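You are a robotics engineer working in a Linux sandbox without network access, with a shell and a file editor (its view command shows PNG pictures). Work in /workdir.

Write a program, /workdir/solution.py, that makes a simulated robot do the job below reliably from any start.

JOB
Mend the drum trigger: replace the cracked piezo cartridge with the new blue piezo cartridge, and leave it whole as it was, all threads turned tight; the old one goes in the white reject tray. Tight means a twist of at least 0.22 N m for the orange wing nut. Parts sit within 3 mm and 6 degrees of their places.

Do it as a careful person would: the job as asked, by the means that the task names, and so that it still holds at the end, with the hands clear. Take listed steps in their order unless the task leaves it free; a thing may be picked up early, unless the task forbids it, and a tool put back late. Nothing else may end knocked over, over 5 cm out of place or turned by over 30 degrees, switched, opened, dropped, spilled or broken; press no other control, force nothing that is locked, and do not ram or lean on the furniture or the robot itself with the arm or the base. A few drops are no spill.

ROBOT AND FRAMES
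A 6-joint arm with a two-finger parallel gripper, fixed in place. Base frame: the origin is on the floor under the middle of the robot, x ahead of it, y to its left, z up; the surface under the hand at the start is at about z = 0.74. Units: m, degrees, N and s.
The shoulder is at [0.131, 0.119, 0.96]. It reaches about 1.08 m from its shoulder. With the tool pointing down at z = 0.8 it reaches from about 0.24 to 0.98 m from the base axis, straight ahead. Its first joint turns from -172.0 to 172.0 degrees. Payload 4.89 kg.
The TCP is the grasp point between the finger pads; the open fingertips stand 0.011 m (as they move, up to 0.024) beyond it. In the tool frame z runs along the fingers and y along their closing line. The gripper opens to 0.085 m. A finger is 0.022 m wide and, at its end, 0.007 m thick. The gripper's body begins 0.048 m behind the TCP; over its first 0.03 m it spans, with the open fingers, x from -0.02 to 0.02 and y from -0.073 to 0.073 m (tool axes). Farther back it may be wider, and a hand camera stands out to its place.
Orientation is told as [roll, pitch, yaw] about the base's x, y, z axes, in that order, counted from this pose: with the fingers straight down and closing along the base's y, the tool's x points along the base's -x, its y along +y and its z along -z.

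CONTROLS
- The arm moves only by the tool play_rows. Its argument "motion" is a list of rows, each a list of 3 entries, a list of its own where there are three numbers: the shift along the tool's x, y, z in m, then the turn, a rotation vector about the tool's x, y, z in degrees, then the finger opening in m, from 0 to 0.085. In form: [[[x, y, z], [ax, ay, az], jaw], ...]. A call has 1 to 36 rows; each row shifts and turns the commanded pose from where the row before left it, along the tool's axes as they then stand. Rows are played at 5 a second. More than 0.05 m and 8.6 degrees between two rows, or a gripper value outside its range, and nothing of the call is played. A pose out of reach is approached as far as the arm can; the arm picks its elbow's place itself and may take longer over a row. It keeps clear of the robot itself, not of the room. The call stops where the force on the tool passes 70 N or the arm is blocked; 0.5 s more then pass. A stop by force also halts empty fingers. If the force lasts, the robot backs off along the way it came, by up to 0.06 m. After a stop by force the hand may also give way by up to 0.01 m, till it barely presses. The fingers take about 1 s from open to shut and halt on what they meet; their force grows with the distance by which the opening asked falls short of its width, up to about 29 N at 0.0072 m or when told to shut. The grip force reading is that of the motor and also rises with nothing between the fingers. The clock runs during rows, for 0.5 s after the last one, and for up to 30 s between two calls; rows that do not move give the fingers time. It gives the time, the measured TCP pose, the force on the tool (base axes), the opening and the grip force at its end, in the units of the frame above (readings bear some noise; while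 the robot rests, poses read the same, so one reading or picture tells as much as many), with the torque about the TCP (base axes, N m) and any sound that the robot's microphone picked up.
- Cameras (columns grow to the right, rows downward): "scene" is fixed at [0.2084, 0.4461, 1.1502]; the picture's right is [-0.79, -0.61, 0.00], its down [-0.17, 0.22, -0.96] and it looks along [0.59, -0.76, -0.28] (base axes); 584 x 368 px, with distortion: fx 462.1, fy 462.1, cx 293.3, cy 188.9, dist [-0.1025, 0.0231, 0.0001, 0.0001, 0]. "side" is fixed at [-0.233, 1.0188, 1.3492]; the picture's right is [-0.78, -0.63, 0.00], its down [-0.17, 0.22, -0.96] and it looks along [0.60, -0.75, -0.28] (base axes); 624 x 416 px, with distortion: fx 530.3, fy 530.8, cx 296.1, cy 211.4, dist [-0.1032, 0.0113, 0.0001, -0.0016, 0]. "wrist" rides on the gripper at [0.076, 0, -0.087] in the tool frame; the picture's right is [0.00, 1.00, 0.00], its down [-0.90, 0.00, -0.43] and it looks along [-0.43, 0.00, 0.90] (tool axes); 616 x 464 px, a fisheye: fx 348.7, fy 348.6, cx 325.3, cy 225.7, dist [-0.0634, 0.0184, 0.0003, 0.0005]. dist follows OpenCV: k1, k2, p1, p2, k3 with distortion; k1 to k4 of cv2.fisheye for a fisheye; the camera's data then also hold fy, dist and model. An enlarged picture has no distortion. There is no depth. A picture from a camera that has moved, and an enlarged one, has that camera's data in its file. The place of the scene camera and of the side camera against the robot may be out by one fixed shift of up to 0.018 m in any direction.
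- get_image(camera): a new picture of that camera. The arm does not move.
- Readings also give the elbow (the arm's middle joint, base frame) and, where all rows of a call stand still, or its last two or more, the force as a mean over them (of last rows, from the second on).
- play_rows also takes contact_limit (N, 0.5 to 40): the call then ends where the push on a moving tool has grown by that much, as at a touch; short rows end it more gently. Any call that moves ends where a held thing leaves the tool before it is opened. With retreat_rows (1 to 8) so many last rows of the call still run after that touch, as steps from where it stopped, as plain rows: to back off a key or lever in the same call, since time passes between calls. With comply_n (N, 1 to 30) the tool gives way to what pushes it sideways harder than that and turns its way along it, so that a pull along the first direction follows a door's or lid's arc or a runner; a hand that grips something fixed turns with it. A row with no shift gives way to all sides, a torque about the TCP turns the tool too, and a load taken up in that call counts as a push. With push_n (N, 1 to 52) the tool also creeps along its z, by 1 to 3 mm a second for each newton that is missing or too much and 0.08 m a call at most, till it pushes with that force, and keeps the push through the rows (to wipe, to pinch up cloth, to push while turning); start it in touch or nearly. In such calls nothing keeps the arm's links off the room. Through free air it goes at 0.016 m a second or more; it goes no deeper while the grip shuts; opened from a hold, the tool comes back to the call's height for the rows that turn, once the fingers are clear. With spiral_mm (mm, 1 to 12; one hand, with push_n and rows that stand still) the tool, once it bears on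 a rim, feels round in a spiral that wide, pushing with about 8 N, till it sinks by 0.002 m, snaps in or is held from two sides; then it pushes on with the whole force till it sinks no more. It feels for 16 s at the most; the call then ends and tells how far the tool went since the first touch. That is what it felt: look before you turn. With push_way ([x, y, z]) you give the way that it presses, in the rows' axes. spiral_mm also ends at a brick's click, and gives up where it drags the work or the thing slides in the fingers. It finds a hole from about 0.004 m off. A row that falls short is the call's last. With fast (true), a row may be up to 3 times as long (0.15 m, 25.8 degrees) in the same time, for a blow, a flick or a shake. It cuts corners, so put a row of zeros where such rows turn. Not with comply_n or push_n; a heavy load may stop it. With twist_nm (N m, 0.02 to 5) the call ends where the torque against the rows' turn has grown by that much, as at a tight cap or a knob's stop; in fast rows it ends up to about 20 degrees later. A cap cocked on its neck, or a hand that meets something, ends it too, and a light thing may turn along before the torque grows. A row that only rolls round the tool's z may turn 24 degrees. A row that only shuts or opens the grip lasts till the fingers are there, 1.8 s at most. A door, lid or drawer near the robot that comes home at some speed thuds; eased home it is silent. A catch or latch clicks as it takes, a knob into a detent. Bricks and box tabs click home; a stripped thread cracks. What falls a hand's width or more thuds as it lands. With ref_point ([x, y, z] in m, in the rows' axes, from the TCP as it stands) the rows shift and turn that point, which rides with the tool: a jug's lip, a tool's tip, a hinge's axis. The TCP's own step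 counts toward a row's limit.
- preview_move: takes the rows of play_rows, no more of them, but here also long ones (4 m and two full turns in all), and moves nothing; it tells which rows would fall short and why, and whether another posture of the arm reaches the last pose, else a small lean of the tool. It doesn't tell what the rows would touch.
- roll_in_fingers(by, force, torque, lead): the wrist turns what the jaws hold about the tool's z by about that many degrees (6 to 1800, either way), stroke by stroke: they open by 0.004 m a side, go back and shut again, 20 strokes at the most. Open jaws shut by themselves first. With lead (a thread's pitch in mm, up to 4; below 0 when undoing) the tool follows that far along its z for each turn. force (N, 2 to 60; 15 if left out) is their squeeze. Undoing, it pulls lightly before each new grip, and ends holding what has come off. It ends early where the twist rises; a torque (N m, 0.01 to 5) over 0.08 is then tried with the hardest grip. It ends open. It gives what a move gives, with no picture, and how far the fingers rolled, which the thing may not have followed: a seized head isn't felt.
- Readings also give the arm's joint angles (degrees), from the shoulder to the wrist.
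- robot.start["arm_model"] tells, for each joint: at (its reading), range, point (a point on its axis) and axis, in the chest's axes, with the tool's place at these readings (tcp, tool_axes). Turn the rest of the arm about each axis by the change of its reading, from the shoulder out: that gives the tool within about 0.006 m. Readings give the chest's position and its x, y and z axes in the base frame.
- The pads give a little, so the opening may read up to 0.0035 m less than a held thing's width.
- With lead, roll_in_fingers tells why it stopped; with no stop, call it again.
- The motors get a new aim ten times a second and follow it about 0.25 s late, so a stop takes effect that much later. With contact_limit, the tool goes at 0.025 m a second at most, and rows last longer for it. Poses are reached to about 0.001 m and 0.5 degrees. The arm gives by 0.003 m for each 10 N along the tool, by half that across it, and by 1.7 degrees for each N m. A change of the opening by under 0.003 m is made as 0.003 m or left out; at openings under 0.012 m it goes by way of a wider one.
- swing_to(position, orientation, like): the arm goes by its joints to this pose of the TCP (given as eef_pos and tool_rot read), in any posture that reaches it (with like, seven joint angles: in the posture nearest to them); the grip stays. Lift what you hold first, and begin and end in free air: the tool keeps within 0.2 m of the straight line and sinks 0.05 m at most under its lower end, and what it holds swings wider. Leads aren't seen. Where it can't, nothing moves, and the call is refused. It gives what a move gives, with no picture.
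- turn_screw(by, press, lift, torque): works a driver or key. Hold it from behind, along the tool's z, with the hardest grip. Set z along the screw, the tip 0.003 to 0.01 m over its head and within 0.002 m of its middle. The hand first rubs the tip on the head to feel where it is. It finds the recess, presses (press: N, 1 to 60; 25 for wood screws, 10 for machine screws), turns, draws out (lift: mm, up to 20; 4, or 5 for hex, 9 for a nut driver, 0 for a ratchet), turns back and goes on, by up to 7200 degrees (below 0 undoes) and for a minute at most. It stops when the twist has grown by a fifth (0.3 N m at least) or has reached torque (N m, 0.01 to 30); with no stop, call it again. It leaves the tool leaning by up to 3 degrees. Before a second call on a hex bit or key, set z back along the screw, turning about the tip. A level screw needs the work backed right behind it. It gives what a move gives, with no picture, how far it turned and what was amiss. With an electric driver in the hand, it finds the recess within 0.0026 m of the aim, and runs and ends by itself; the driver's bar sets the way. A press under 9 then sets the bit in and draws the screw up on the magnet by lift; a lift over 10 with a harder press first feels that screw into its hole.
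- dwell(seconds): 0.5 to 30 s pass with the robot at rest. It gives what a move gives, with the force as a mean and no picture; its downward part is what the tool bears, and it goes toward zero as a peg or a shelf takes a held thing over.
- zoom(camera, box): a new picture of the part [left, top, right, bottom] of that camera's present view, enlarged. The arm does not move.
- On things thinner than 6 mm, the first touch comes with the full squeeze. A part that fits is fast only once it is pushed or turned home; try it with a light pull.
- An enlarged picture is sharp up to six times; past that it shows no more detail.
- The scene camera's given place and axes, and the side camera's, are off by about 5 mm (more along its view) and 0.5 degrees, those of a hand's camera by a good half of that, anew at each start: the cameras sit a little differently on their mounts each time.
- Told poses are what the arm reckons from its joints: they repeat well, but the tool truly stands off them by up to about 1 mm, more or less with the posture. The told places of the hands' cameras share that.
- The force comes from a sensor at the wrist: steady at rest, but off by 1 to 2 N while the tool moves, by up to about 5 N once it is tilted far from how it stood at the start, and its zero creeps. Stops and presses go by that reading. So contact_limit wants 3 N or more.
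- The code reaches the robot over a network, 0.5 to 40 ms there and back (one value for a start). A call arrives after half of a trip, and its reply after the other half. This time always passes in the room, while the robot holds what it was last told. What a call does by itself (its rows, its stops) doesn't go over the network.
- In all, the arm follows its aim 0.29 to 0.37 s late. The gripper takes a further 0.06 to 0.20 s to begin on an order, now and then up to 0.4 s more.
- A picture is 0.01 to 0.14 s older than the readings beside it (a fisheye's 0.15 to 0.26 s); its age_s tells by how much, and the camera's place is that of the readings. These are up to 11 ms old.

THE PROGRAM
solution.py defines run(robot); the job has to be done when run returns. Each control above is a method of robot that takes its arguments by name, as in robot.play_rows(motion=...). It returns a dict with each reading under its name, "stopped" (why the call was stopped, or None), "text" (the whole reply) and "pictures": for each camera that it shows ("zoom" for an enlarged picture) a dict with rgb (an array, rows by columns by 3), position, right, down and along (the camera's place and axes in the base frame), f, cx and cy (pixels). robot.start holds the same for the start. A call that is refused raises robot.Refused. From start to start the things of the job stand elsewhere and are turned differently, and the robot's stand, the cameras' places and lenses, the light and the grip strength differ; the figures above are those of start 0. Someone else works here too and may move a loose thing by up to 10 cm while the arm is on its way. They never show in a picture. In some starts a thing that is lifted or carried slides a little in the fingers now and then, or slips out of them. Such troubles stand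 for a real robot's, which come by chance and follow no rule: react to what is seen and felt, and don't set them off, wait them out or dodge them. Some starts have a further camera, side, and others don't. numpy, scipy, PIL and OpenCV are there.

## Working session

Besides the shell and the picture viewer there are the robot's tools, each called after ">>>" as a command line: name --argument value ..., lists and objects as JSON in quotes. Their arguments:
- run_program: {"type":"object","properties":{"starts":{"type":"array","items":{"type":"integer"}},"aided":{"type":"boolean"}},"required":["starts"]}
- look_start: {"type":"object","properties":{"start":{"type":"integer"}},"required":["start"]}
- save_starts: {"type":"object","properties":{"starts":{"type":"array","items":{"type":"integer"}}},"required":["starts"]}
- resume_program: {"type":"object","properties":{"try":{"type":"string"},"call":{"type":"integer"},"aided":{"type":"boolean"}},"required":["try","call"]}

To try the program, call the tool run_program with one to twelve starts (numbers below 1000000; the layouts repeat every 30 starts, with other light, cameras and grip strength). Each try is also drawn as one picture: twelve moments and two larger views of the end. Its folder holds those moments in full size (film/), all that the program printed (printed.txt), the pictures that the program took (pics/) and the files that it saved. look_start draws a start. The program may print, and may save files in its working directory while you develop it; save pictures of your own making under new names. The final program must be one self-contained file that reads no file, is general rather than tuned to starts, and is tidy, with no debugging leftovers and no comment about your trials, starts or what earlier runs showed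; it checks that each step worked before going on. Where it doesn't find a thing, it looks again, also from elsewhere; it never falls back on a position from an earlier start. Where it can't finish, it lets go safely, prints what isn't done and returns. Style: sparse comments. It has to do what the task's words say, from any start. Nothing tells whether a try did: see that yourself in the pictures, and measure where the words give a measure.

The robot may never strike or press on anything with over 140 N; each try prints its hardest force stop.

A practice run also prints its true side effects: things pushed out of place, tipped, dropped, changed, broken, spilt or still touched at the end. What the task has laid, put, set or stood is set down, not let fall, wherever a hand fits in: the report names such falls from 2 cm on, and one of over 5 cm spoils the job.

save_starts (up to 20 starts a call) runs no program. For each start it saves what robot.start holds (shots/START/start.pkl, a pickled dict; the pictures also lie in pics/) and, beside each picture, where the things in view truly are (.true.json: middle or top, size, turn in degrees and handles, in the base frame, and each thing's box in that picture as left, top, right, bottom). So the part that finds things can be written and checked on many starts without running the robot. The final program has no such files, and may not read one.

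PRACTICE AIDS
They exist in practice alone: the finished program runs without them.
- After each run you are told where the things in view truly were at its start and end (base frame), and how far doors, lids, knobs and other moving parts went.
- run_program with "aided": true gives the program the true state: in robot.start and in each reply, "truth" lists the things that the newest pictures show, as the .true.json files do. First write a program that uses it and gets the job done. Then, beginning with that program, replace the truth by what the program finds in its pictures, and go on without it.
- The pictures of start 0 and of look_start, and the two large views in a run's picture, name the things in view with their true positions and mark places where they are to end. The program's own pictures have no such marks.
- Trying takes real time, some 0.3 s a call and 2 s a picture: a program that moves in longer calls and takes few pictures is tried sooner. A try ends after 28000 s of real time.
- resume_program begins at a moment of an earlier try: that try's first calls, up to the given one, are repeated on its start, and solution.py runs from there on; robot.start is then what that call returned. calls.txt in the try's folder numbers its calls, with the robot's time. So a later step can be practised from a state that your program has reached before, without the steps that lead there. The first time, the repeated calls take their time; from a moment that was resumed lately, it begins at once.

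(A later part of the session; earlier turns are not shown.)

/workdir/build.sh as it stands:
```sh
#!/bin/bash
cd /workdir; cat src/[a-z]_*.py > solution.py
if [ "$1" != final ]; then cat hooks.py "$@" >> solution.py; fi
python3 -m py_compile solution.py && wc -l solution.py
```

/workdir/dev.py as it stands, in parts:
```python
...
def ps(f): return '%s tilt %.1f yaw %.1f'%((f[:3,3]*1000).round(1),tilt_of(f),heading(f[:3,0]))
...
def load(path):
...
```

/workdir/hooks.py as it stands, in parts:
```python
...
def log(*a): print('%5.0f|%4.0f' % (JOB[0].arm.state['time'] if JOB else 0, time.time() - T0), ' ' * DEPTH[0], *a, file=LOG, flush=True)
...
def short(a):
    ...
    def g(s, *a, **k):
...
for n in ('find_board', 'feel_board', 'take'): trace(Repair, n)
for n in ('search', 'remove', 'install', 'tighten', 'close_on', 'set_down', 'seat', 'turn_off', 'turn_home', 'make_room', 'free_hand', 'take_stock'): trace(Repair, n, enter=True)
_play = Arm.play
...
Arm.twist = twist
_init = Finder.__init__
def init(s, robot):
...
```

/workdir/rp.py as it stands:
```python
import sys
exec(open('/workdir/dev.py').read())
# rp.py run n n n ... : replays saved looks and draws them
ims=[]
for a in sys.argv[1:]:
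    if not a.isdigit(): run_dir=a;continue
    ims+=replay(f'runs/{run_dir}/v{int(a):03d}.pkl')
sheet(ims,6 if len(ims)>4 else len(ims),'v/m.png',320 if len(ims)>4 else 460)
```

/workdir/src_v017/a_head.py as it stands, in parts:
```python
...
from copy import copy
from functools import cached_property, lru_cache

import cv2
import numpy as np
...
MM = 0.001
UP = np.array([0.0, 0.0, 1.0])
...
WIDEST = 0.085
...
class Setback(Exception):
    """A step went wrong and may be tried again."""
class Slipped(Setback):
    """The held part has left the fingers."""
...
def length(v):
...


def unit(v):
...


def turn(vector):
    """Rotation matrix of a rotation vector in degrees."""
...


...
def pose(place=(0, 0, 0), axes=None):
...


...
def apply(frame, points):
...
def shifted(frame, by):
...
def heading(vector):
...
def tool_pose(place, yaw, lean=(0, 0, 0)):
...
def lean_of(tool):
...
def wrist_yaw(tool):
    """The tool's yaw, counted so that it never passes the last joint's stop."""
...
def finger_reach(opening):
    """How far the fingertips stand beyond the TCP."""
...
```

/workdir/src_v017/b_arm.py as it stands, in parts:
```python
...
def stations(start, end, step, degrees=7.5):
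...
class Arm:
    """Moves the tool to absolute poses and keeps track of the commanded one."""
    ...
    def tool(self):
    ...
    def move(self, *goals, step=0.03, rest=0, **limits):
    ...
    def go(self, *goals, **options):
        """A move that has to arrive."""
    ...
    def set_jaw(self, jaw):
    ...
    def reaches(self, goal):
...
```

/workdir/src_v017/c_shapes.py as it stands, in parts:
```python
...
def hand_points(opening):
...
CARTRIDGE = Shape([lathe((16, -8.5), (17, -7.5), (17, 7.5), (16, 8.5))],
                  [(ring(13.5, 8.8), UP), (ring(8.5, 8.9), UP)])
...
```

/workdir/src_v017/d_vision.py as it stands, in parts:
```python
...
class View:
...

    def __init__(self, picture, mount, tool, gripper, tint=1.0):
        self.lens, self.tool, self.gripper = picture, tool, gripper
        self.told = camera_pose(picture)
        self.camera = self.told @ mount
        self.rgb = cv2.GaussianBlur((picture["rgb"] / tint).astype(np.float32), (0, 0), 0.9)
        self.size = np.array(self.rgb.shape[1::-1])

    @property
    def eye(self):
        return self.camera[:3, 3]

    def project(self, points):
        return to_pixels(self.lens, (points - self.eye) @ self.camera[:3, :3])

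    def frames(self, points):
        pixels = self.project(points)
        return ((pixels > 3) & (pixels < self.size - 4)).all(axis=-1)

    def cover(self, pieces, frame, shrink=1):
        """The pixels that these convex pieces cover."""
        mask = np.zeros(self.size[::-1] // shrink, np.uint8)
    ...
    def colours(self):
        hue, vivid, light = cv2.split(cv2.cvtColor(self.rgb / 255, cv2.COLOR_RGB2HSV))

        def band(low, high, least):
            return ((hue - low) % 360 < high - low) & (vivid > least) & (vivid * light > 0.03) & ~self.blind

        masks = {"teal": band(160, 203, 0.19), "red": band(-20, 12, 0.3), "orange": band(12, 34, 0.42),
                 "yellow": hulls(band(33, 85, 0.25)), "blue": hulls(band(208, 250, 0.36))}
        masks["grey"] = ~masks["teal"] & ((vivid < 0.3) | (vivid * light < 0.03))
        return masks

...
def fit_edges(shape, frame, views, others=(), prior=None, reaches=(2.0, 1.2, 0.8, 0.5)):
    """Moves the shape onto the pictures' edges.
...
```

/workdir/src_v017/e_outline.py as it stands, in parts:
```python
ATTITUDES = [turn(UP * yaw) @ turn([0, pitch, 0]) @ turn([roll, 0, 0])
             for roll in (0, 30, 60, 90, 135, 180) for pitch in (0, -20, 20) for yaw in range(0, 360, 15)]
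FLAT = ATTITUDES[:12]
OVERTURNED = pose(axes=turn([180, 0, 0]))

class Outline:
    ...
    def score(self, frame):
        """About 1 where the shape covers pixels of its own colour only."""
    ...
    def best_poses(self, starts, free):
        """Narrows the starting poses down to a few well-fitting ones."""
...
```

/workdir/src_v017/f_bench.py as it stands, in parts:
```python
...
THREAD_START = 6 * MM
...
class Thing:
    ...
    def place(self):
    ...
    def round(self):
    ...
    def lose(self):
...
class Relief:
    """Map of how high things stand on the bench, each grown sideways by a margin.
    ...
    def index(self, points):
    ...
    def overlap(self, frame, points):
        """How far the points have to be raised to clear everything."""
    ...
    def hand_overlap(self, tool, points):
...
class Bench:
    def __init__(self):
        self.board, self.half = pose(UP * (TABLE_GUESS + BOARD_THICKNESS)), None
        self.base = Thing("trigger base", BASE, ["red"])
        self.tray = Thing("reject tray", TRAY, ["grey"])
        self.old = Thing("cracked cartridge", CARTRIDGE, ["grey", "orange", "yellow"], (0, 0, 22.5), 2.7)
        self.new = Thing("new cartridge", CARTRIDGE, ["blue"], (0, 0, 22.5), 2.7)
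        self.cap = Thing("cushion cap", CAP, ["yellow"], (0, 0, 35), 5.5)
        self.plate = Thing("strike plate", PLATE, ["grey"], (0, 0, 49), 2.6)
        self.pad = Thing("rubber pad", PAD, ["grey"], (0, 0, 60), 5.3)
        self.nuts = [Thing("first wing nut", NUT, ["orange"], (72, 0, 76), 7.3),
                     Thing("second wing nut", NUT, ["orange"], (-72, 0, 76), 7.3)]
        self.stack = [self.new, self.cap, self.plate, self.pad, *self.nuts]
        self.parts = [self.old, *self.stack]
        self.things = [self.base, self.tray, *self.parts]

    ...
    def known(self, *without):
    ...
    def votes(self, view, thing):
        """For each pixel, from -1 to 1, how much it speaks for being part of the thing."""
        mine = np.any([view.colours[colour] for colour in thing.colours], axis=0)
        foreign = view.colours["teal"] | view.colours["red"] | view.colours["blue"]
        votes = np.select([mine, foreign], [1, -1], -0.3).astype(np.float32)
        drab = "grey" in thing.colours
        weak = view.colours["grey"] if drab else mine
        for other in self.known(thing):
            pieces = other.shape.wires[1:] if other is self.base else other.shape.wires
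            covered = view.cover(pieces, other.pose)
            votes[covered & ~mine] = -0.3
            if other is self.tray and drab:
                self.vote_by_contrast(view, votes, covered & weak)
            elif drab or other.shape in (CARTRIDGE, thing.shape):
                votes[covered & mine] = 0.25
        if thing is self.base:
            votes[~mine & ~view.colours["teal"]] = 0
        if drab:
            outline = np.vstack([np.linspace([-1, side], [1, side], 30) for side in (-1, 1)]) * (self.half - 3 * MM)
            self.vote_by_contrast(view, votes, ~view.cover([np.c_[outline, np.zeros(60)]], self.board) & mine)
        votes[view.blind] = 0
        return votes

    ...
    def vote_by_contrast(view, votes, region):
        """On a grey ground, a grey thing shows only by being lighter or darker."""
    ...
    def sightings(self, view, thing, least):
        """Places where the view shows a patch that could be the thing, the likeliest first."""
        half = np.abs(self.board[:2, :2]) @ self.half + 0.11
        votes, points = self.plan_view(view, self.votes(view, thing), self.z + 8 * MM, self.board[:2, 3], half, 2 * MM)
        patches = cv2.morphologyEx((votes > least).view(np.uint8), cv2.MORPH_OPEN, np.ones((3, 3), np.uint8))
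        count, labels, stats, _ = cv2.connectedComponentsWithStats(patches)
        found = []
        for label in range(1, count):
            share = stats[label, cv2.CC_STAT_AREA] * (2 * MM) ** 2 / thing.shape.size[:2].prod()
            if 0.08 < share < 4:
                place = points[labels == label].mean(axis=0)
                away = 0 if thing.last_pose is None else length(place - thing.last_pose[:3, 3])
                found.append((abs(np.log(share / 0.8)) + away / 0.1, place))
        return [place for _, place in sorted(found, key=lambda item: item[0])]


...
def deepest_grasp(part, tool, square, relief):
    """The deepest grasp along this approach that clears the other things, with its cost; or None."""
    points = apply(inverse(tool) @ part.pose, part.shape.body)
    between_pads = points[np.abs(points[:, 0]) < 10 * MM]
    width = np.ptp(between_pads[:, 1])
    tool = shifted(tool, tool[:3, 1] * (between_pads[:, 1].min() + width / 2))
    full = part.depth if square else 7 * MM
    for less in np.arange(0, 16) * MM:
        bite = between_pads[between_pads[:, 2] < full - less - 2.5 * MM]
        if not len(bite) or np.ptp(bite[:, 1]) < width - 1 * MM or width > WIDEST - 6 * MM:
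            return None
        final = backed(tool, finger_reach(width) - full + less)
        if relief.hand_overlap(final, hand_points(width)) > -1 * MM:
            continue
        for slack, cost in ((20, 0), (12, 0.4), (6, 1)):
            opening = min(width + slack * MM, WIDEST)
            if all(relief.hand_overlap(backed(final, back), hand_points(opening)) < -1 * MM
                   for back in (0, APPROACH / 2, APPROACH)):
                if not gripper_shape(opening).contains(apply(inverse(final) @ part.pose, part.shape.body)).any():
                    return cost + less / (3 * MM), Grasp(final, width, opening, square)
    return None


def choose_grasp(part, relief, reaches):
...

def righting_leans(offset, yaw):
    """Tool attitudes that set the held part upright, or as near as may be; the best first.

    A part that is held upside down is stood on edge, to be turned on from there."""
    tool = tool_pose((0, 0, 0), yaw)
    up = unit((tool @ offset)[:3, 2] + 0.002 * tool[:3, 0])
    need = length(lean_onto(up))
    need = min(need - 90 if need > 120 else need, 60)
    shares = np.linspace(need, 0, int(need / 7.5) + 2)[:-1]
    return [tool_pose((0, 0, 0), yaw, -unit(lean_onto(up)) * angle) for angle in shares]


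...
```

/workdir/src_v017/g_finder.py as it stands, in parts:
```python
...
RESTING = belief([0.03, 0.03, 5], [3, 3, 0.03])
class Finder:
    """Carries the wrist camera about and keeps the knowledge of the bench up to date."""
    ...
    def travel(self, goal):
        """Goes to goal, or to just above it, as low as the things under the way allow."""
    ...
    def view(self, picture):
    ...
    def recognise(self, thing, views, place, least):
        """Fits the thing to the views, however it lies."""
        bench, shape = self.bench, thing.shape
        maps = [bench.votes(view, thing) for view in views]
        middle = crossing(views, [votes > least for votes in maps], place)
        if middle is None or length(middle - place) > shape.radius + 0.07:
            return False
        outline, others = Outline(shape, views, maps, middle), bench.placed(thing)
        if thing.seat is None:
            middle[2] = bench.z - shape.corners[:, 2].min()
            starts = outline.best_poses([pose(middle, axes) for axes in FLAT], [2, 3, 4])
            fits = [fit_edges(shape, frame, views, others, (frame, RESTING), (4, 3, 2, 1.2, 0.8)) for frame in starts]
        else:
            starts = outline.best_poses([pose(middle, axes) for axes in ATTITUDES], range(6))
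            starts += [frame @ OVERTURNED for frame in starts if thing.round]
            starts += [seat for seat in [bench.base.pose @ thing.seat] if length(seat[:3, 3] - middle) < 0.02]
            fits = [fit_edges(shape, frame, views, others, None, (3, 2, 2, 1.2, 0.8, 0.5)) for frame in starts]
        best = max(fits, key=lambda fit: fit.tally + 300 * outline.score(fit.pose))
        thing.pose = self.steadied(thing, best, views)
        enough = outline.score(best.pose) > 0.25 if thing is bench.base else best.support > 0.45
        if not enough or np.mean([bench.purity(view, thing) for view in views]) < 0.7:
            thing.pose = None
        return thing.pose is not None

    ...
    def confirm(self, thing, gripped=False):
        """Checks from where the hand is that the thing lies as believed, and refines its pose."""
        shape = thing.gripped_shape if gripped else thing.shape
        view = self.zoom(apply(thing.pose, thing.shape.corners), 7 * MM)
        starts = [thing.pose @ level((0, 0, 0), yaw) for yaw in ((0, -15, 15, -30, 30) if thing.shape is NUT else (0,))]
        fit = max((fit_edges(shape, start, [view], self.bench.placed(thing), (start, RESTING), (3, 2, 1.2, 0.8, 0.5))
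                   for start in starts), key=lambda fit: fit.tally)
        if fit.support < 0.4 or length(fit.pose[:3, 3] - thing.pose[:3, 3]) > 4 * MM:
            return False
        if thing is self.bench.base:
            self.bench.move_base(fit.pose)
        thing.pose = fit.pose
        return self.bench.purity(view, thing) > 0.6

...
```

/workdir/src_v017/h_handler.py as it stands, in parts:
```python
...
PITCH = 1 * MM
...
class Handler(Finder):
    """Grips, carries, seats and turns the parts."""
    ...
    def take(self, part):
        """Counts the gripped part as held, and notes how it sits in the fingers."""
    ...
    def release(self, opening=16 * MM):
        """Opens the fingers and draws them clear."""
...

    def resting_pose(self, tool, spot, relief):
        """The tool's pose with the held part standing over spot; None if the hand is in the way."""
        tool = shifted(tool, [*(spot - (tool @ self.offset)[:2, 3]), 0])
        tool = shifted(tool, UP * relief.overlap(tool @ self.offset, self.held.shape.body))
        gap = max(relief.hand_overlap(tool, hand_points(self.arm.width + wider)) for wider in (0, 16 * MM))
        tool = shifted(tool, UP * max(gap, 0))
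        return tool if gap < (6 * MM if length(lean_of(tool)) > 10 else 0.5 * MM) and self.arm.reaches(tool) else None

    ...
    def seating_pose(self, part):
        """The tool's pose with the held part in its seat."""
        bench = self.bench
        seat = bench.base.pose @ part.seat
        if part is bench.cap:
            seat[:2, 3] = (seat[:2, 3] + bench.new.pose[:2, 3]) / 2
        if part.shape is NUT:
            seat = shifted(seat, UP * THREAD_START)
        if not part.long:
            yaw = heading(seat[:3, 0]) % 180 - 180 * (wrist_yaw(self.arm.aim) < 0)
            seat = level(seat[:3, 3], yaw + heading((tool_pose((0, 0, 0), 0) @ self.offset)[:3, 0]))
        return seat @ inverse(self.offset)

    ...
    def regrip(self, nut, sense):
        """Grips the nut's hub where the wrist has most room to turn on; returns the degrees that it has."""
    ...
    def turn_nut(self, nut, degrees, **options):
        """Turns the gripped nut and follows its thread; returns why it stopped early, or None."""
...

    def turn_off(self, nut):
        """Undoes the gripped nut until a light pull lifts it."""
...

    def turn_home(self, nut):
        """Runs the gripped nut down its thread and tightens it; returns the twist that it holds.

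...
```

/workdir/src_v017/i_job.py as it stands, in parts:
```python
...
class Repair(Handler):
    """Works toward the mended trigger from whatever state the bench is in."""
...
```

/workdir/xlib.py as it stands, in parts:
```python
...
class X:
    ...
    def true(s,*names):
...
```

View /workdir/v/m.png

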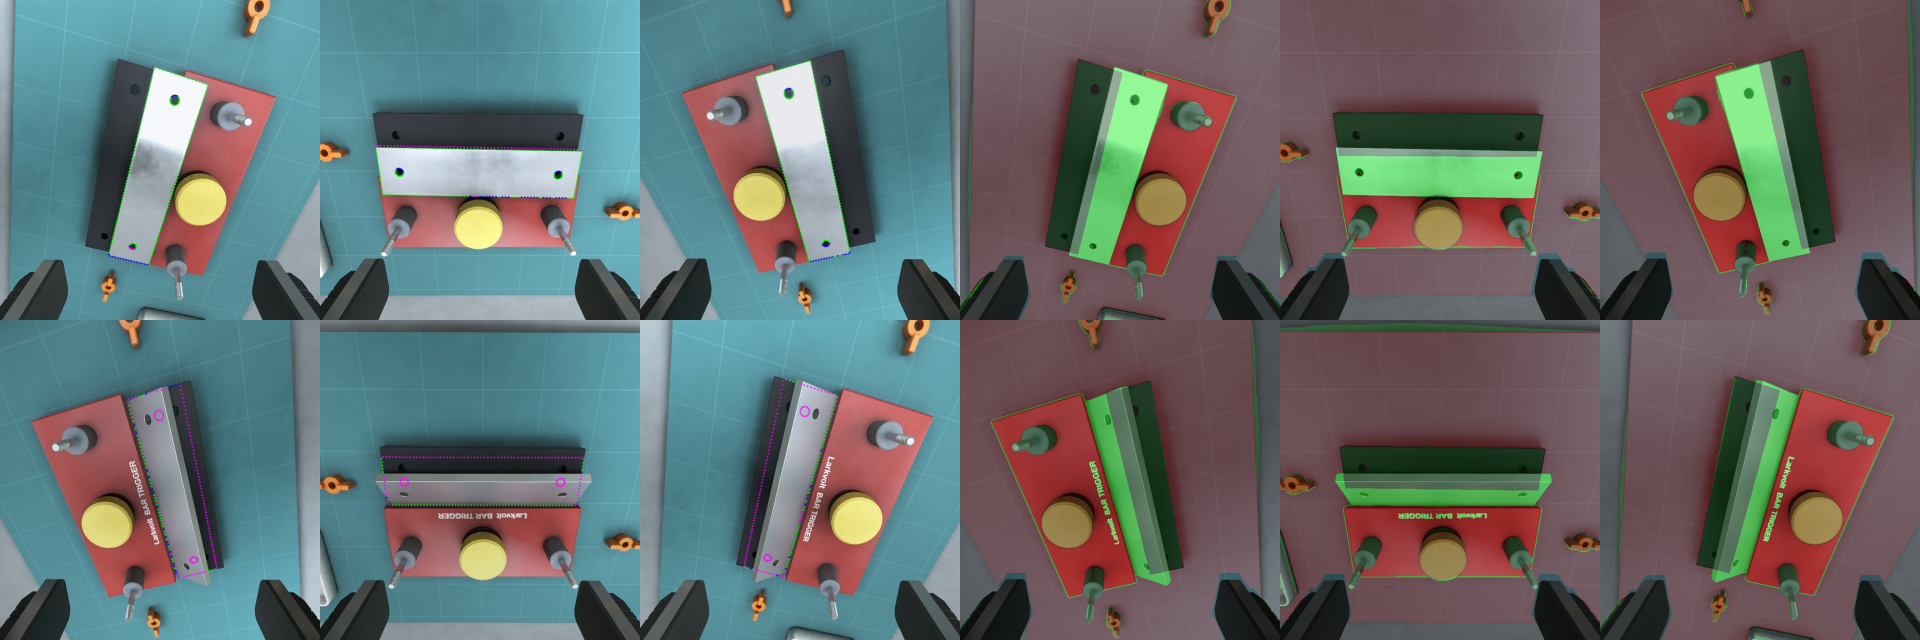

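```bash
cd /workdir && ls shots; python3 - <<'E'
import json,glob,os
for s in sorted(os.listdir('shots'),key=int):
    T={}
    for p in glob.glob(f'shots/{s}/**/*.true.json',recursive=True):
        d=json.load(open(p))
        for t in (d if isinstance(d,list) else d.get('things',d)):
            T[t['name']]=t
    if s=='0': print(T['white reject tray'])
    k=lambda n:[round(x*1000) for x in (T[n].get('middle') or T[n].get('top'))]+[round(x*1000) for x in T[n]['size']]+[T[n].get('turn')] if n in T else None
    b=k('repair board')
    rel=lambda v:[v[0]-b[0],v[1]-b[1]]+v[2:] if v and b else v
    print(s,b[:2],'tray',rel(k('white reject tray')),'blue',rel(k('blue piezo cartridge')))
E
cat > /tmp/st.py <<'E'
exec(open('/workdir/dev.py').read())
import re
rows={'rubber pad':[], 'strike plate':[], 'cracked cartridge':[], 'reject tray':[]}
for r in sorted(glob.glob('/workdir/runs/01[47]_start*')):
    if r.endswith('1026'): continue
    acc={k:[] for k in rows}
    for p in sorted(glob.glob(r+'/v*.pkl'))[:100]:
        d=pickle.load(open(p,'rb'))
        if d['name'] not in('confirm','inspect') or not d['result']: continue
        f,thing,views,d=load(p)
        if thing.name not in rows: continue
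        pz=d['after'][d['args'][0]]
        for v in views:
            m=v.cover(thing.shape.pieces,pz)&~v.blind&v.colours['grey']
            V=v.rgb.max(axis=2);t=v.colours['teal']
            if m.sum()>500 and t.sum()>500: acc[thing.name].append(np.r_[np.percentile(V[m],[10,50,90])/np.median(V[t]),np.percentile(V[m],[10,50,90])])
    print(r[-13:],*[(k[:6],np.min(a,0)[[0,1,3,4]].round(2).tolist() if k!='rubber pad' else np.max(a,0)[[1,2,4,5]].round(2).tolist()) for k,a in acc.items() if a and k!='reject tray'])
E
python3 /tmp/st.py
```

```text
0
1
10
11
12
13
14
15
16
17
18
19
2
3
4
5
6
7
8
9
{'name': 'white reject tray', 'centre': [0.795, -0.315, 0.76], 'size': [0.11, 0.09, 0.022], 'yaw': -90.0, 'tilt': 0, 'foot_top_z': [0.749, 0.771], 'box': [265, 213, 323, 244]}
ns/014_start0 ('rubber', [0.53, 0.61, 70.33, 88.51]) ('strike', [1.0, 1.43, 117.0, 194.36])
ns/014_start1 ('rubber', [0.48, 0.54, 75.5, 90.92]) ('strike', [0.86, 1.16, 107.59, 177.55])
ns/014_start2 ('rubber', [0.5, 0.6, 78.91, 102.08]) ('strike', [0.9, 1.46, 132.05, 208.03])
ns/014_start3 ('rubber', [0.49, 0.54, 67.13, 76.1]) ('strike', [0.8, 1.18, 99.73, 163.06])
ns/014_start4 ('rubber', [0.55, 0.61, 76.42, 84.27]) ('strike', [0.84, 1.27, 111.73, 176.21])
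ns/014_start8
ns/017_start0 ('rubber', [0.52, 0.6, 72.98, 90.29]) ('strike', [1.01, 1.4, 122.85, 171.81])
017_start1021 ('rubber', [0.48, 0.63, 79.66, 107.67]) ('strike', [0.71, 1.29, 95.27, 186.58]) ('cracke', [0.45, 0.72, 65.75, 108.28])
017_start1025 ('rubber', [0.5, 0.59, 78.08, 100.78]) ('strike', [0.7, 1.24, 87.89, 175.88])
017_start1027 ('rubber', [0.47, 0.56, 64.69, 80.7]) ('strike', [0.79, 1.19, 89.54, 142.4]) ('cracke', [0.47, 0.79, 57.51, 94.29])
s/017_start12 ('rubber', [0.52, 0.6, 80.23, 92.4]) ('strike', [0.63, 1.09, 82.11, 161.86])
s/017_start18 ('rubber', [0.48, 0.56, 66.99, 75.31]) ('strike', [0.7, 1.14, 90.03, 153.36])
ns/017_start8 ('rubber', [0.5, 0.62, 63.64, 83.65]) ('strike', [0.7, 1.43, 83.01, 185.2])Traceback (most recent call last):
  File "<stdin>", line 10, in <module>
  File "<stdin>", line 9, in <lambda>
TypeError: 'NoneType' object is not iterable
```

```bash
cd /workdir && python3 - <<'E'
import json,glob,os
for s in sorted(os.listdir('shots'),key=int):
    T={}
    for p in glob.glob(f'shots/{s}/**/*.true.json',recursive=True):
        d=json.load(open(p))
        for t in (d if isinstance(d,list) else d.get('things',d)):
            T[t['name']]=t
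    k=lambda n:[round(x*1000) for x in T[n]['centre']]+[T[n].get('yaw'),T[n].get('tilt')] if n in T else None
    b=k('repair board')
    rel=lambda v:[v[0]-b[0],v[1]-b[1]]+v[2:] if v and b else v
    print(s,b[:2],'tray',rel(k('white reject tray')),'blue',rel(k('blue piezo cartridge')))
E
```

```text
0 [735, -90] tray [60, -225, 760, -90.0, 0] blue [-130, -24, 757, 25.0, 0]Traceback (most recent call last):
  File "<stdin>", line 11, in <module>
TypeError: 'NoneType' object is not subscriptable
```

```bash
cd /workdir && python3 - <<'E'
import json,glob,os
for s in sorted(os.listdir('shots'),key=int):
    T={}
    for p in glob.glob(f'shots/{s}/**/*.true.json',recursive=True):
        d=json.load(open(p))
        for t in (d if isinstance(d,list) else d.get('things',d)):
            T[t['name']]=t
    k=lambda n:[round(x*1000) for x in T[n]['centre']]+[T[n].get('yaw'),T[n].get('tilt')] if n in T else None
    b=k('trigger base')
    rel=lambda v:[v[0]-b[0],v[1]-b[1]]+v[2:] if v and b else v
    print(s,b and b[:2],'tray',rel(k('white reject tray')),'blue',rel(k('blue piezo cartridge')))
E
```

```text
0 [765, -90] tray [30, -225, 760, -90.0, 0] blue [-160, -24, 757, 25.0, 0]
1 None tray [645, -265, 760, -90.0, 0] blue [503, -277, 757, -51.0, 0]
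2 [765, 10] tray [30, -225, 760, -90.0, 0] blue [-186, -198, 755, 54.0, 30]
3 None tray None blue [551, -206, 757, 124.0, 0]
4 [765, 60] tray None blue [-187, -95, 755, -137.0, 28]
5 None tray None blue [580, -274, 756, -117.0, 33]
6 [715, -40] tray [30, -225, 760, -90.0, 0] blue [-74, -197, 757, -173.0, 0]
7 None tray [745, -315, 760, -90.0, 0] blue [561, -210, 757, 19.0, 0]
8 None tray None blue [597, -177, 748, -123.0, 0]
9 [765, -40] tray None blue [-154, -183, 757, 126.0, 0]
10 None tray None blue [573, -166, 757, 174.0, 0]
11 None tray None blue [583, -280, 757, -50.0, 0]
12 [815, -40] tray None blue [-148, -239, 757, -94.0, 0]
13 [715, -90] tray [30, -225, 760, -90.0, 0] blue [-175, -110, 757, -138.0, 0]
14 [715, -40] tray [30, -225, 760, -90.0, 0] blue [-166, -127, 757, 122.0, 0]
15 None tray None blue [504, -263, 757, -96.0, 0]
16 None tray None blue [502, -151, 757, -14.0, 0]
17 None tray None blue [669, -302, 757, 119.0, 0]
18 None tray None blue [504, -254, 748, -48.0, 0]
19 [715, -90] tray None blue [-154, -217, 757, 114.0, 0]
```

```bash
cd /workdir && cat reg.py && python3 reg.py '01[47]*' > /tmp/before.txt 2>&1; wc -l /tmp/before.txt; python3 - <<'E'
import re
def sub(p,a,b):
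    s=open(p).read(); assert s.count(a)==1,(p,a,s.count(a)); open(p,'w').write(s.replace(a,b))
sub('src/d_vision.py','''        masks["grey"] = ~masks["teal"] & ((vivid < 0.3) | (vivid * light < 0.03))
''','''        masks["drab"] = ~masks["teal"] & ((vivid < 0.3) | (vivid * light < 0.03))
        dark = light < 0.65 * np.median(np.r_[light[masks["teal"]], np.full(500, 0.58)])
        masks["grey"], masks["black"] = masks["drab"] & ~dark, masks["drab"] & dark
''')
sub('src/f_bench.py','''CARTRIDGE, ["grey", "orange", "yellow"]''','''CARTRIDGE, ["grey", "black", "orange", "yellow"]''')
sub('src/f_bench.py','''PAD, ["grey"]''','''PAD, ["black"]''')
sub('src/f_bench.py','''        votes = np.select([mine, foreign], [1, -1], -0.3).astype(np.float32)
        drab = "grey" in thing.colours
        weak = view.colours["grey"] if drab else mine
        for other in self.known(thing):
            pieces = other.shape.wires[1:] if other is self.base else other.shape.wires
            covered = view.cover(pieces, other.pose)
            votes[covered & ~mine] = -0.3
            if other is self.tray and drab:
                self.vote_by_contrast(view, votes, covered & weak)
            elif drab or other.shape in (CARTRIDGE, thing.shape):
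                votes[covered & mine] = 0.25
''','''        drab = view.colours["drab"] & thing.drab
        votes = np.select([mine, foreign, drab], [1, -1, 0], -0.3).astype(np.float32)
        for other in self.known(thing):
            pieces = other.shape.wires[1:] if other is self.base else other.shape.wires
            covered = view.cover(pieces, other.pose)
            votes[covered & ~mine] = -0.3
            if other is self.tray:
                self.vote_by_contrast(view, votes, covered & drab)
            elif other is self.base or other.shape is CARTRIDGE or set(other.colours) & set(thing.colours):
                votes[covered & mine] = 0.25 if thing.drab or other is not self.base else 1
''')
sub('src/f_bench.py','''        if drab:
            outline''','''        if thing.drab:
            outline''')
sub('src/f_bench.py','''self.board) & mine)''','''self.board) & (mine | drab))''')
sub('src/f_bench.py','''    @property
    def gripped_shape''','''    @property
    def drab(self):
        return self.colours[0] in ("grey", "black")

    @property
    def gripped_shape''')
E
python3 rp.py 017_start1027 118 121
```

```text
import sys
exec(open('/workdir/dev.py').read())
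# reg.py globs... : replays all saved inspects, prints one line each
only=[a for a in sys.argv[1:] if not a[0].isdigit()]
for g in [a for a in sys.argv[1:] if a[0].isdigit()]:
  for p in sorted(glob.glob(f'runs/{g}/v*.pkl')):
    d=pickle.load(open(p,'rb'))
    if d['name']!='inspect' or len(d['views'])<3: continue
    f,thing,views,d=load(p)
    if only and not any(o in thing.name for o in only): continue
    thing.pose=None;r=f.recognise(thing,views,d['args'][1],(d['args'][2:] or [.5])[0])
    s=max(LAST,key=lambda q:q.tally) if LAST else None
    q=thing.pose if r else s.pose if s else None
    print(p[5:-4].replace('_start','/'),thing.name.split()[-1 if thing.shape not in(NUT,CARTRIDGE) else 0],'TF'[not d['result']]+'TF'[not r],(d['args'][1]*1e3).astype(int),'' if q is None else '%s t%.0f y%.0f s%.2f n%d'%((q[:3,3]*1e3).astype(int),tilt_of(q),heading(q[:3,0]),s.support,s.tally),min(PUR,default=''));del LAST[:],PUR[:]
464 /tmp/before.txt
runs/017_start1027/v118.pkl inspect strike plate True was False [656.8 -88.7 769.5] tilt 49.0 yaw 90.0 sup 0.68 tally 264 [0.99, 0.99, 0.99] 0.7s
runs/017_start1027/v121.pkl inspect strike plate True was False [657.6 -88.7 768.8] tilt 45.1 yaw -89.9 sup 0.63 tally 272 [0.99, 0.99, 0.99] 0.7s
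```

View /workdir/v/m.png

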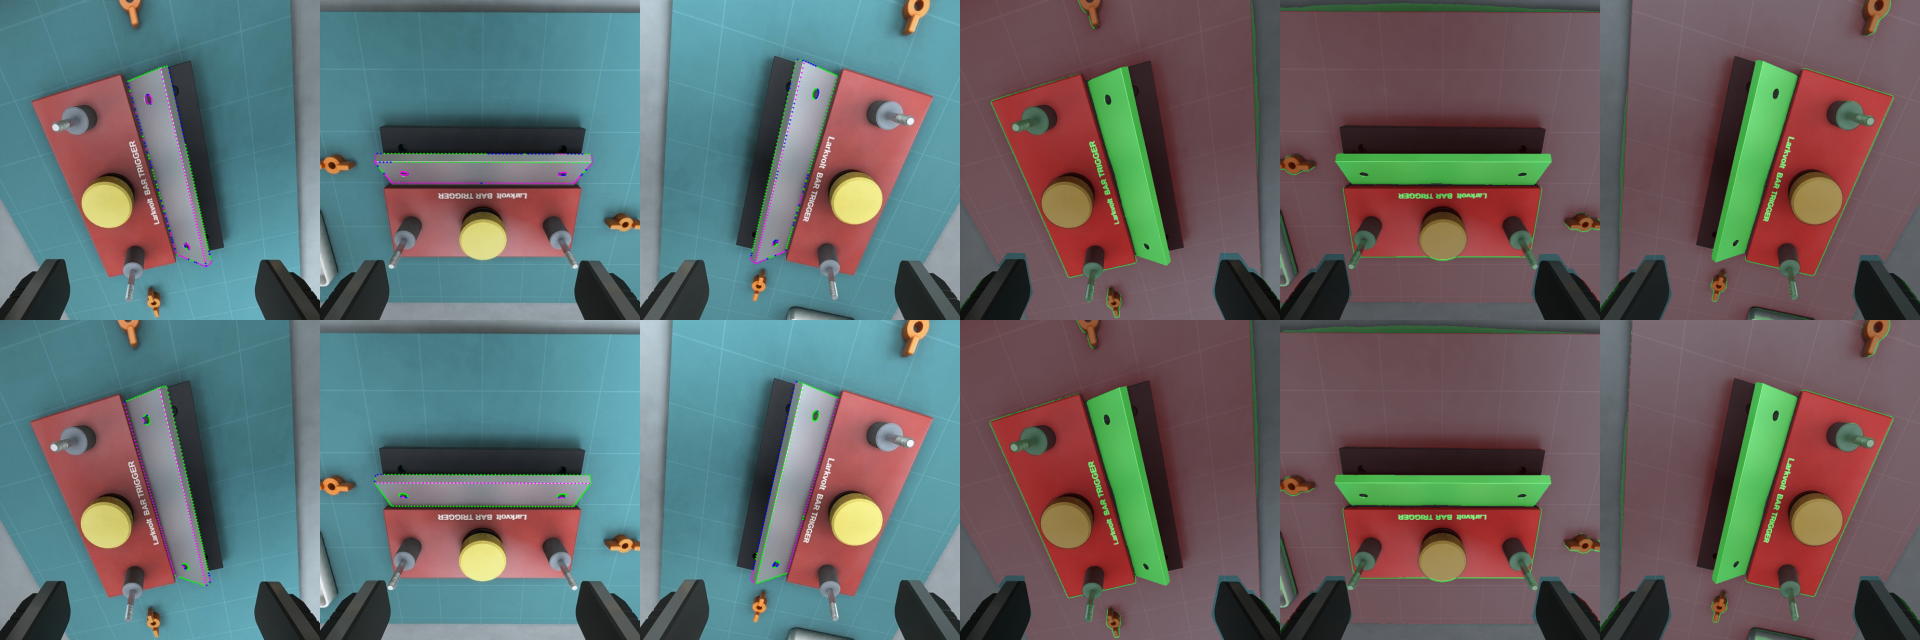

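```bash
cd /workdir && python3 reg.py '01[47]*' > /tmp/after.txt 2>&1; paste -d'\n' /tmp/before.txt /tmp/after.txt | awk 'NR%2{a=$0;x=$3;next} x!=$3{print a; print "   ->" $0}' | grep -v 1027 | cut -c1-120 | head -60
```

```text
014/3/v149 plate FT [ 723 -139  756] [616 -91 754] t40 y-90 s0.01 n2 0.94
   ->014/3/v149 plate FF [ 723 -139  756] [742 101 301] t79 y-105 s0.00 n0 
017/1026/v056 pad TF [794 -63 808] [794 -65 804] t3 y29 s0.39 n-53 
   ->017/1026/v056 pad TT [794 -63 808] [794 -64 807] t6 y28 s0.63 n132 0.89
```

```bash
cd /workdir && cat > ed.py <<'E'
def sub(p,a,b):
    p='/workdir/src/'+p if '/' not in p and p[1]=='_' else p
    s=open(p).read(); assert s.count(a)==1,(p,a[:60],s.count(a)); open(p,'w').write(s.replace(a,b))
def cut(p,a,b,new):
    p='/workdir/src/'+p if '/' not in p and p[1]=='_' else p
    s=open(p).read(); assert s.count(a)==1,(p,a,s.count(a)); i=s.index(a); j=s.index(b,i+1) if b else len(s); open(p,'w').write(s[:i]+new+s[j:])
E
python3 - <<'E'
from ed import *
cut('h_handler.py','    def turn_off(self, nut):','    def turn_home','''    def lift_off(self, nut):
        """Tries the gripped nut with a light pull, and takes it if it follows."""
        arm, start = self.arm, self.arm.aim
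        height, weight = arm.tool[2, 3], arm.state["force"][2]
        arm.go(shifted(start, UP * 3 * MM), step=1.5 * MM, rest=3)
        if arm.state["force"][2] < weight - 3.5:
            arm.go(start)
            return False
        nut.pose = shifted(nut.pose, UP * (arm.tool[2, 3] - height))
        self.take(nut)
        return True

    def turn_off(self, nut):
        """Undoes the gripped nut until it can be lifted."""
        nut.tight = False
        seat = (self.bench.base.pose @ nut.seat)[2, 3]
        least = max(2, 2 * (seat + THREAD_START - nut.place[2]) / PITCH + 1)
        for stroke in range(1, 20):
            binds = self.turn_nut(nut, self.regrip(nut, 1), twist_nm=0.3 if stroke > 2 else 0.7)
            if (binds or stroke > least - 0.5) and self.lift_off(nut):
                return
            if binds:
                self.turn_nut(nut, -45, pace=12, twist_nm=0.3)
                break
        nut.lose()
        raise Setback("it does not come off its stud")

''')
sub('h_handler.py','''    def resting_pose(''','''    def shove(self, part, start, shift):
        """Slides the part along with the shut fingers."""
        arm = self.arm
        arm.set_jaw(0)
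        self.travel(start)
        part.lose()
        if arm.move(start, step=4 * MM, rest=2, contact_limit=5):
            raise Setback("the fingers met something on their way down")
        arm.move(shifted(start, shift), step=5 * MM, contact_limit=8)
        arm.go(shifted(arm.aim, -unit(shift) * 4 * MM))
        self.release()

    def resting_pose(''')
sub('f_bench.py','for less in np.arange(0, 16) * MM:','for less in np.arange(0, 25) * MM:')
sub('f_bench.py','''def righting_leans(''','''def choose_shove(bench, part, reaches):
    """The shortest straight push after which the part can be gripped: the tool's first pose and its shift; or None."""
    everything, others, bare = Relief(bench, 2 * MM), Relief(bench, 2 * MM, [part]), Relief(bench, 0, [part])
    body, hand = apply(part.pose, part.shape.body) - part.place, hand_points(0)
    core = body - np.clip(body, -2.5 * MM, 2.5 * MM)
    yaws = heading(part.pose[:3, 0]) + np.arange(0, 360, 90 if part.long else 30)
    for distance, yaw in product((0.025, 0.05, 0.09, 0.13), yaws):
        way = turn(UP * yaw)[:, 0]
        shifts = np.linspace(0, distance, 14)[:, None] * way
        moved = copy(part)
        moved.pose = shifted(part.pose, shifts[-1])
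        if not bare.on_board[bare.index(moved.place + 0.02 * way)]:
            continue
        if max(bare.overlap(pose(part.place + shift), core) for shift in shifts) > 0:
            continue
        for quarter in (1, -1, 0, 2):
            start = tool_pose(part.place + way * ((body @ way).min() - 18 * MM), yaw + 90 * quarter)
            rise = max(others.hand_overlap(shifted(start, shift), hand) for shift in shifts)
            start = shifted(start, UP * (max(rise, everything.hand_overlap(start, hand)) + 2 * MM))
            if start[2, 3] - finger_reach(0) < part.place[2] + 1 * MM and reaches(start):
                if choose_grasp(moved, others, reaches):
                    return start, shifts[-1]
                break
    return None


def righting_leans(''')
sub('a_head.py','from functools import cached_property, lru_cache\n','from functools import cached_property, lru_cache\nfrom itertools import product\n')
sub('i_job.py','''        bench = self.bench
        for other in sorted(bench.known(part, bench.base, bench.tray)''','''        """Pushes the part into the open, or else takes away what hems it in."""
        bench = self.bench
        push = choose_shove(bench, part, self.arm.reaches)
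        if push:
            return self.shove(part, *push)
        for other in sorted(bench.known(part, bench.base, bench.tray)''')
cut('g_finder.py','        if thing.seat is None:\n            middle[2]','        thing.pose = self.steadied','''        if thing.seat is None:
            middle[2] = bench.z - shape.corners[:, 2].min()
            starts = outline.best_poses([pose(middle, axes) for axes in FLAT], [2, 3, 4])
        else:
            starts = outline.best_poses([pose(middle, axes) for axes in ATTITUDES], range(6))
            starts += [frame @ OVERTURNED for frame in starts if thing.round]
            starts += [seat for seat in [bench.base.pose @ thing.seat] if length(seat[:3, 3] - middle) < 0.02]
        for _ in range(1 if thing is bench.base else 3):
            fits = [fit_edges(shape, frame, views, others, (frame, RESTING) if thing is bench.base else None,
                              (4, 3, 2, 1.2, 0.8, 0.5)) for frame in starts]
            best = max(fits, key=lambda fit: fit.tally + 300 * outline.score(fit.pose))
            if best.support > 0.85:
                break
            starts = [best.pose] + [shifted(best.pose @ jolt, UP * rise * MM) for jolt in JOLTS for rise in (-3, 3)]
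''')
sub('e_outline.py','OVERTURNED =','JOLTS = [pose(axes=turn([roll, 0, 0])) for roll in (-8, 0, 8)]\nOVERTURNED =')
sub('f_bench.py','''        for label in range(1, count):
''','''        for label in set(range(1, count)) - {*labels[[0, -1]].flat, *labels[:, [0, -1]].flat}:
''')
sub('f_bench.py','@ self.half + 0.11','@ self.half + 0.13')
sub('g_finder.py','fit.support < 0.4 or','fit.support < 0.33 or')
E
python3 reg.py '01[47]*' > /tmp/after2.txt 2>&1; paste -d'\n' /tmp/after.txt /tmp/after2.txt | awk 'NR%2{a=$0;x=$3;next} x!=$3{print a; print "   ->" $0}' | cut -c1-120 | head -40; grep tray /tmp/after2.txt | grep TT | head -14; python3 rp.py 017_start1027 118 121
```

```text
014/3/v078 plate FF [638 106 752] [694 172 744] t23 y-88 s0.13 n79 
   ->014/3/v078 plate FT [638 106 752] [691 171 752] t0 y92 s0.68 n352 0.92
014/3/v097 plate FF [638 106 752] [694 172 744] t23 y-88 s0.16 n136 
   ->014/3/v097 plate FT [638 106 752] [691 171 752] t0 y92 s0.68 n348 0.92
014/3/v117 plate FF [638 106 752] [691 171 756] t12 y92 s0.33 n2 
   ->014/3/v117 plate FT [638 106 752] [691 171 752] t0 y92 s0.66 n318 0.92
014/3/v119 plate FF [548 210 756] [690 175 757] t12 y-88 s0.16 n36 
   ->014/3/v119 plate FT [548 210 756] [691 171 752] t0 y-88 s0.71 n261 0.88
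014/3/v136 plate FF [638 106 752] [691 171 756] t12 y92 s0.31 n61 
   ->014/3/v136 plate FT [638 106 752] [691 171 752] t0 y-88 s0.68 n347 0.92
014/3/v156 plate FF [638 106 752] [694 173 743] t160 y92 s0.17 n118 
   ->014/3/v156 plate FT [638 106 752] [691 171 752] t0 y92 s0.66 n319 0.93
017/1025/v078 pad TF [673 -88 757] [674 -87 761] t35 y90 s0.23 n-68 
   ->017/1025/v078 pad TT [673 -88 757] [674 -87 756] t0 y-90 s0.62 n526 0.87
017/1027/v191 plate FT [ 710 -141  757] [656 -88 769] t49 y-90 s0.56 n163 0.98
   ->017/1027/v191 plate FF [ 710 -141  757] [651 -87 756] t4 y-90 s0.25 n193 
014/0/v003 tray TT [ 798 -320  756] [ 795 -314  759] t0 y90 s0.77 n456 0.98
014/1/v003 tray TT [ 647 -269  756] [ 645 -264  759] t0 y90 s0.72 n361 0.98
014/2/v003 tray TT [ 798 -220  757] [ 795 -214  760] t0 y90 s0.72 n376 0.97
014/3/v003 tray TT [ 748 -322  756] [ 745 -315  759] t0 y90 s0.74 n393 0.97
014/4/v003 tray TT [ 673 -189  757] [ 673 -183  760] t0 y161 s0.66 n288 0.98
017/0/v003 tray TT [ 797 -320  756] [ 795 -314  759] t0 y90 s0.77 n467 0.98
017/1021/v003 tray TT [ 648 -270  757] [ 644 -265  760] t0 y90 s0.73 n392 0.98
017/1025/v003 tray TT [ 799 -319  757] [ 796 -314  760] t0 y90 s0.71 n355 0.97
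017/1026/v003 tray TT [ 748 -270  756] [ 744 -264  759] t0 y90 s0.67 n287 0.97
017/1027/v003 tray TT [ 748 -320  757] [ 745 -314  760] t0 y90 s0.70 n390 0.97
017/12/v003 tray TT [ 849 -271  756] [ 845 -265  759] t0 y90 s0.70 n338 0.98
017/18/v003 tray TT [ 746 -271  756] [ 744 -264  759] t0 y89 s0.77 n418 0.97
017/8/v004 tray TT [ 845 -322  756] [ 844 -315  759] t0 y89 s0.67 n282 0.97
runs/017_start1027/v118.pkl inspect strike plate True was False [657.7 -88.7 768.8] tilt 44.3 yaw 90.1 sup 0.73 tally 378 [0.99, 0.98, 0.98] 1.4s
runs/017_start1027/v121.pkl inspect strike plate True was False [657.6 -88.7 768.7] tilt 44.9 yaw -89.9 sup 0.69 tally 346 [0.99, 0.99, 0.99] 1.4s
```

```bash
cd /workdir && python3 - <<'E'
from ed import *
sub('g_finder.py','''        if thing.seat is None:
            middle[2] = bench.z - shape.corners[:, 2].min()
            starts = outline.best_poses([pose(middle, axes) for axes in FLAT], [2, 3, 4])
        else:
            starts = outline.best_poses([pose(middle, axes) for axes in ATTITUDES], range(6))
''','''        standing = [*middle[:2], bench.z - shape.corners[:, 2].min()]
        starts = outline.best_poses([pose(standing, axes) for axes in FLAT], [2, 3, 4])
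        if thing.seat is not None:
            starts = starts[:1] + outline.best_poses([pose(middle, axes) for axes in ATTITUDES], range(6))
''')
E
cat > plan.py <<'E'
import sys
exec(open('/workdir/dev.py').read())
def show(g): return g and 'grasp yaw%.0f lean%.0f w%.1f o%.0f sq%d at %s'%(wrist_yaw(g.tool),length(lean_of(g.tool)),g.width*1e3,g.opening*1e3,g.square,(g.tool[:3,3]*1e3).round())
for a in sys.argv[1:]:
    if not a.isdigit(): run_dir=a;continue
    f,thing,views,d=load(f'runs/{run_dir}/v{int(a):03d}.pkl')
    thing.pose=None;f.recognise(thing,views,d['args'][1],(d['args'][2:] or [.5])[0]);print(thing.name,ps(thing.pose))
    t=time.time();print(show(choose_grasp(thing,Relief(f.bench,2*MM,[thing]),lambda g:abs(wrist_yaw(g))<140)),'%.1fs'%(time.time()-t))
    t=time.time();s=choose_shove(f.bench,thing,lambda g:abs(wrist_yaw(g))<140);print(s and (ps(s[0]),s[1]*1e3),'%.1fs'%(time.time()-t))
E
python3 plan.py 017_start1027 118 105 017_start1025 85;  python3 reg.py '01[47]*' > /tmp/after3.txt 2>&1; paste -d'\n' /tmp/after2.txt /tmp/after3.txt | awk 'NR%2{a=$0;x=$3;next} x!=$3{print a; print "   ->" $0}' | cut -c1-120 | head -20
```

```text
strike plate [657.7 -88.7 768.8] tilt 44.3 yaw 90.1
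grasp yaw90 lean46 w8.0 o14 sq0 at [634. -89. 792.] 1.3s
None 0.1s
strike plate [671.9 -88.5 768.1] tilt 0.0 yaw 88.7
grasp yaw89 lean0 w44.0 o50 sq1 at [673. -59. 790.] 0.2s
('[ 669.4 -196.5  789.5] tilt 180.0 yaw 178.7', array([ 0.59, 24.99,  0.  ])) 0.1s
rubber pad [705.5 -87.2 756.3] tilt 0.0 yaw 90.5
None 0.4s
('[ 706.5 -195.2  775.2] tilt 180.0 yaw -179.5', array([-0.44, 50.  ,  0.  ])) 1.3s
Still running in the background as job /tmp/bash_jobs.1000/ff623b6089b1 (pid 4422).
```

```bash
cd /workdir && cat > chaos.py <<'E'


# ===== dev only: staged drops in starts 1020..1999, to practise recovery (1500+: tossed from a tilted hand)
import os, random
START = int(os.getcwd().split('_start')[-1].split('_')[0]); RNG = random.Random(START); DROPS = Counter(); IN_TRAVEL = [0]
_travel = Finder.travel
def travel(s, goal):
    IN_TRAVEL[0] = 1
    try: _travel(s, goal)
    finally: IN_TRAVEL[0] = 0
Finder.travel = travel
_play2 = Arm.play
def play2(s, w, **k):
    h = JOB[0].held if JOB else None
    if 1020 <= START < 2000 and IN_TRAVEL[0] and h and len(w) > 4 and DROPS[h] < (2 if START < 1500 else 1) and DROPS.total() < 8 and RNG.random() < (0.03 if k else 0.4):
        DROPS[h] += 1; i = RNG.randrange(0, len(w) - 2)
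        log('STAGED DROP', short(h), 'row', i, 'of', len(w), ps(w[i][0]))
        lw, s.load_width = s.load_width, None
        if START >= 1500 and not h.long and not k:
            up = shifted(w[i][0], UP * 0.03); lean = turn(up[:3, 1] * RNG.uniform(35, 60) * RNG.choice((1, -1)))
            top = pose(up[:3, 3], lean @ up[:3, :3])
            if lean_of(top) @ w[i][0][:3, 1] != 0 and (top[:3, 0] * .09 + top[:3, 2] * -.09)[2] < 0.05: top = pose(up[:3, 3], lean.T @ up[:3, :3])
            _play2(s, w[:i + 1] + [(t, 0) for t in stations(w[i][0], up, .02) + stations(up, top, .02)] + [(top, min(lw + .02, WIDEST))] * 5 + [(t, min(lw + .02, WIDEST)) for t in stations(top, up, .02)])
        else:
            _play2(s, w[:i] + [(t, min(lw + .008, WIDEST)) for t, _ in w[i:i + 3]])
        s.jaw = 0
        raise Slipped('staged')
    return _play2(s, w, **k)
Arm.play = play2
if 1020 <= START < 2000:
    def tighten(s, nut): nut.tight = True
    Repair.tighten = tighten
E
python3 - <<'E'
from ed import *
sub('hooks.py',"'make_room', 'free_hand'","'make_room', 'shove', 'free_hand'")
sub('hooks.py',"_init = Finder.__init__","""_tn = Handler.turn_nut
def turn_nut(s, nut, deg, **k):
    f0 = s.arm.state['force']; r = _tn(s, nut, deg, **k); st = s.arm.state
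    print('%.0f' % st['time'], short(nut), '%.0f' % deg, 'F0', f0, 'F', st['force'], 'T', st['wrist_torque'][2], 'miss', ((s.arm.tool - s.arm.aim)[:3, 3] * 1e3).round(1), 'w', st['width'], bool(r), file=NUTLOG, flush=True); return r
Handler.turn_nut = turn_nut; NUTLOG = open('nut.txt', 'w')
_lo = Handler.lift_off
def lift_off(s, nut):
    f0 = s.arm.state['force']; r = _lo(s, nut); log('  lift_off', r, f0, s.arm.state['force']); return r
Handler.lift_off = lift_off
_init = Finder.__init__""")
E
./build.sh chaos.py && python3 lint.py; cat /tmp/bash_jobs.1000/ff623b6089b1/stdout | tail -n +10; cat /tmp/bash_jobs.1000/ff623b6089b1/rc
```

```text
1766 solution.py
undefined [] attrs []
unused [] ['TRUTH']
014/3/v070 plate FF [548 212 756] [577 189 721] t91 y-17 s0.11 n-498 
   ->014/3/v070 plate FT [548 212 756] [639 106 752] t0 y-89 s0.75 n308 0.89
014/4/v131 plate FF [597 362 757] [685 280 774] t70 y-90 s0.12 n-3 
   ->014/4/v131 plate FT [597 362 757] [694 280 753] t0 y90 s0.77 n363 0.91
0
```

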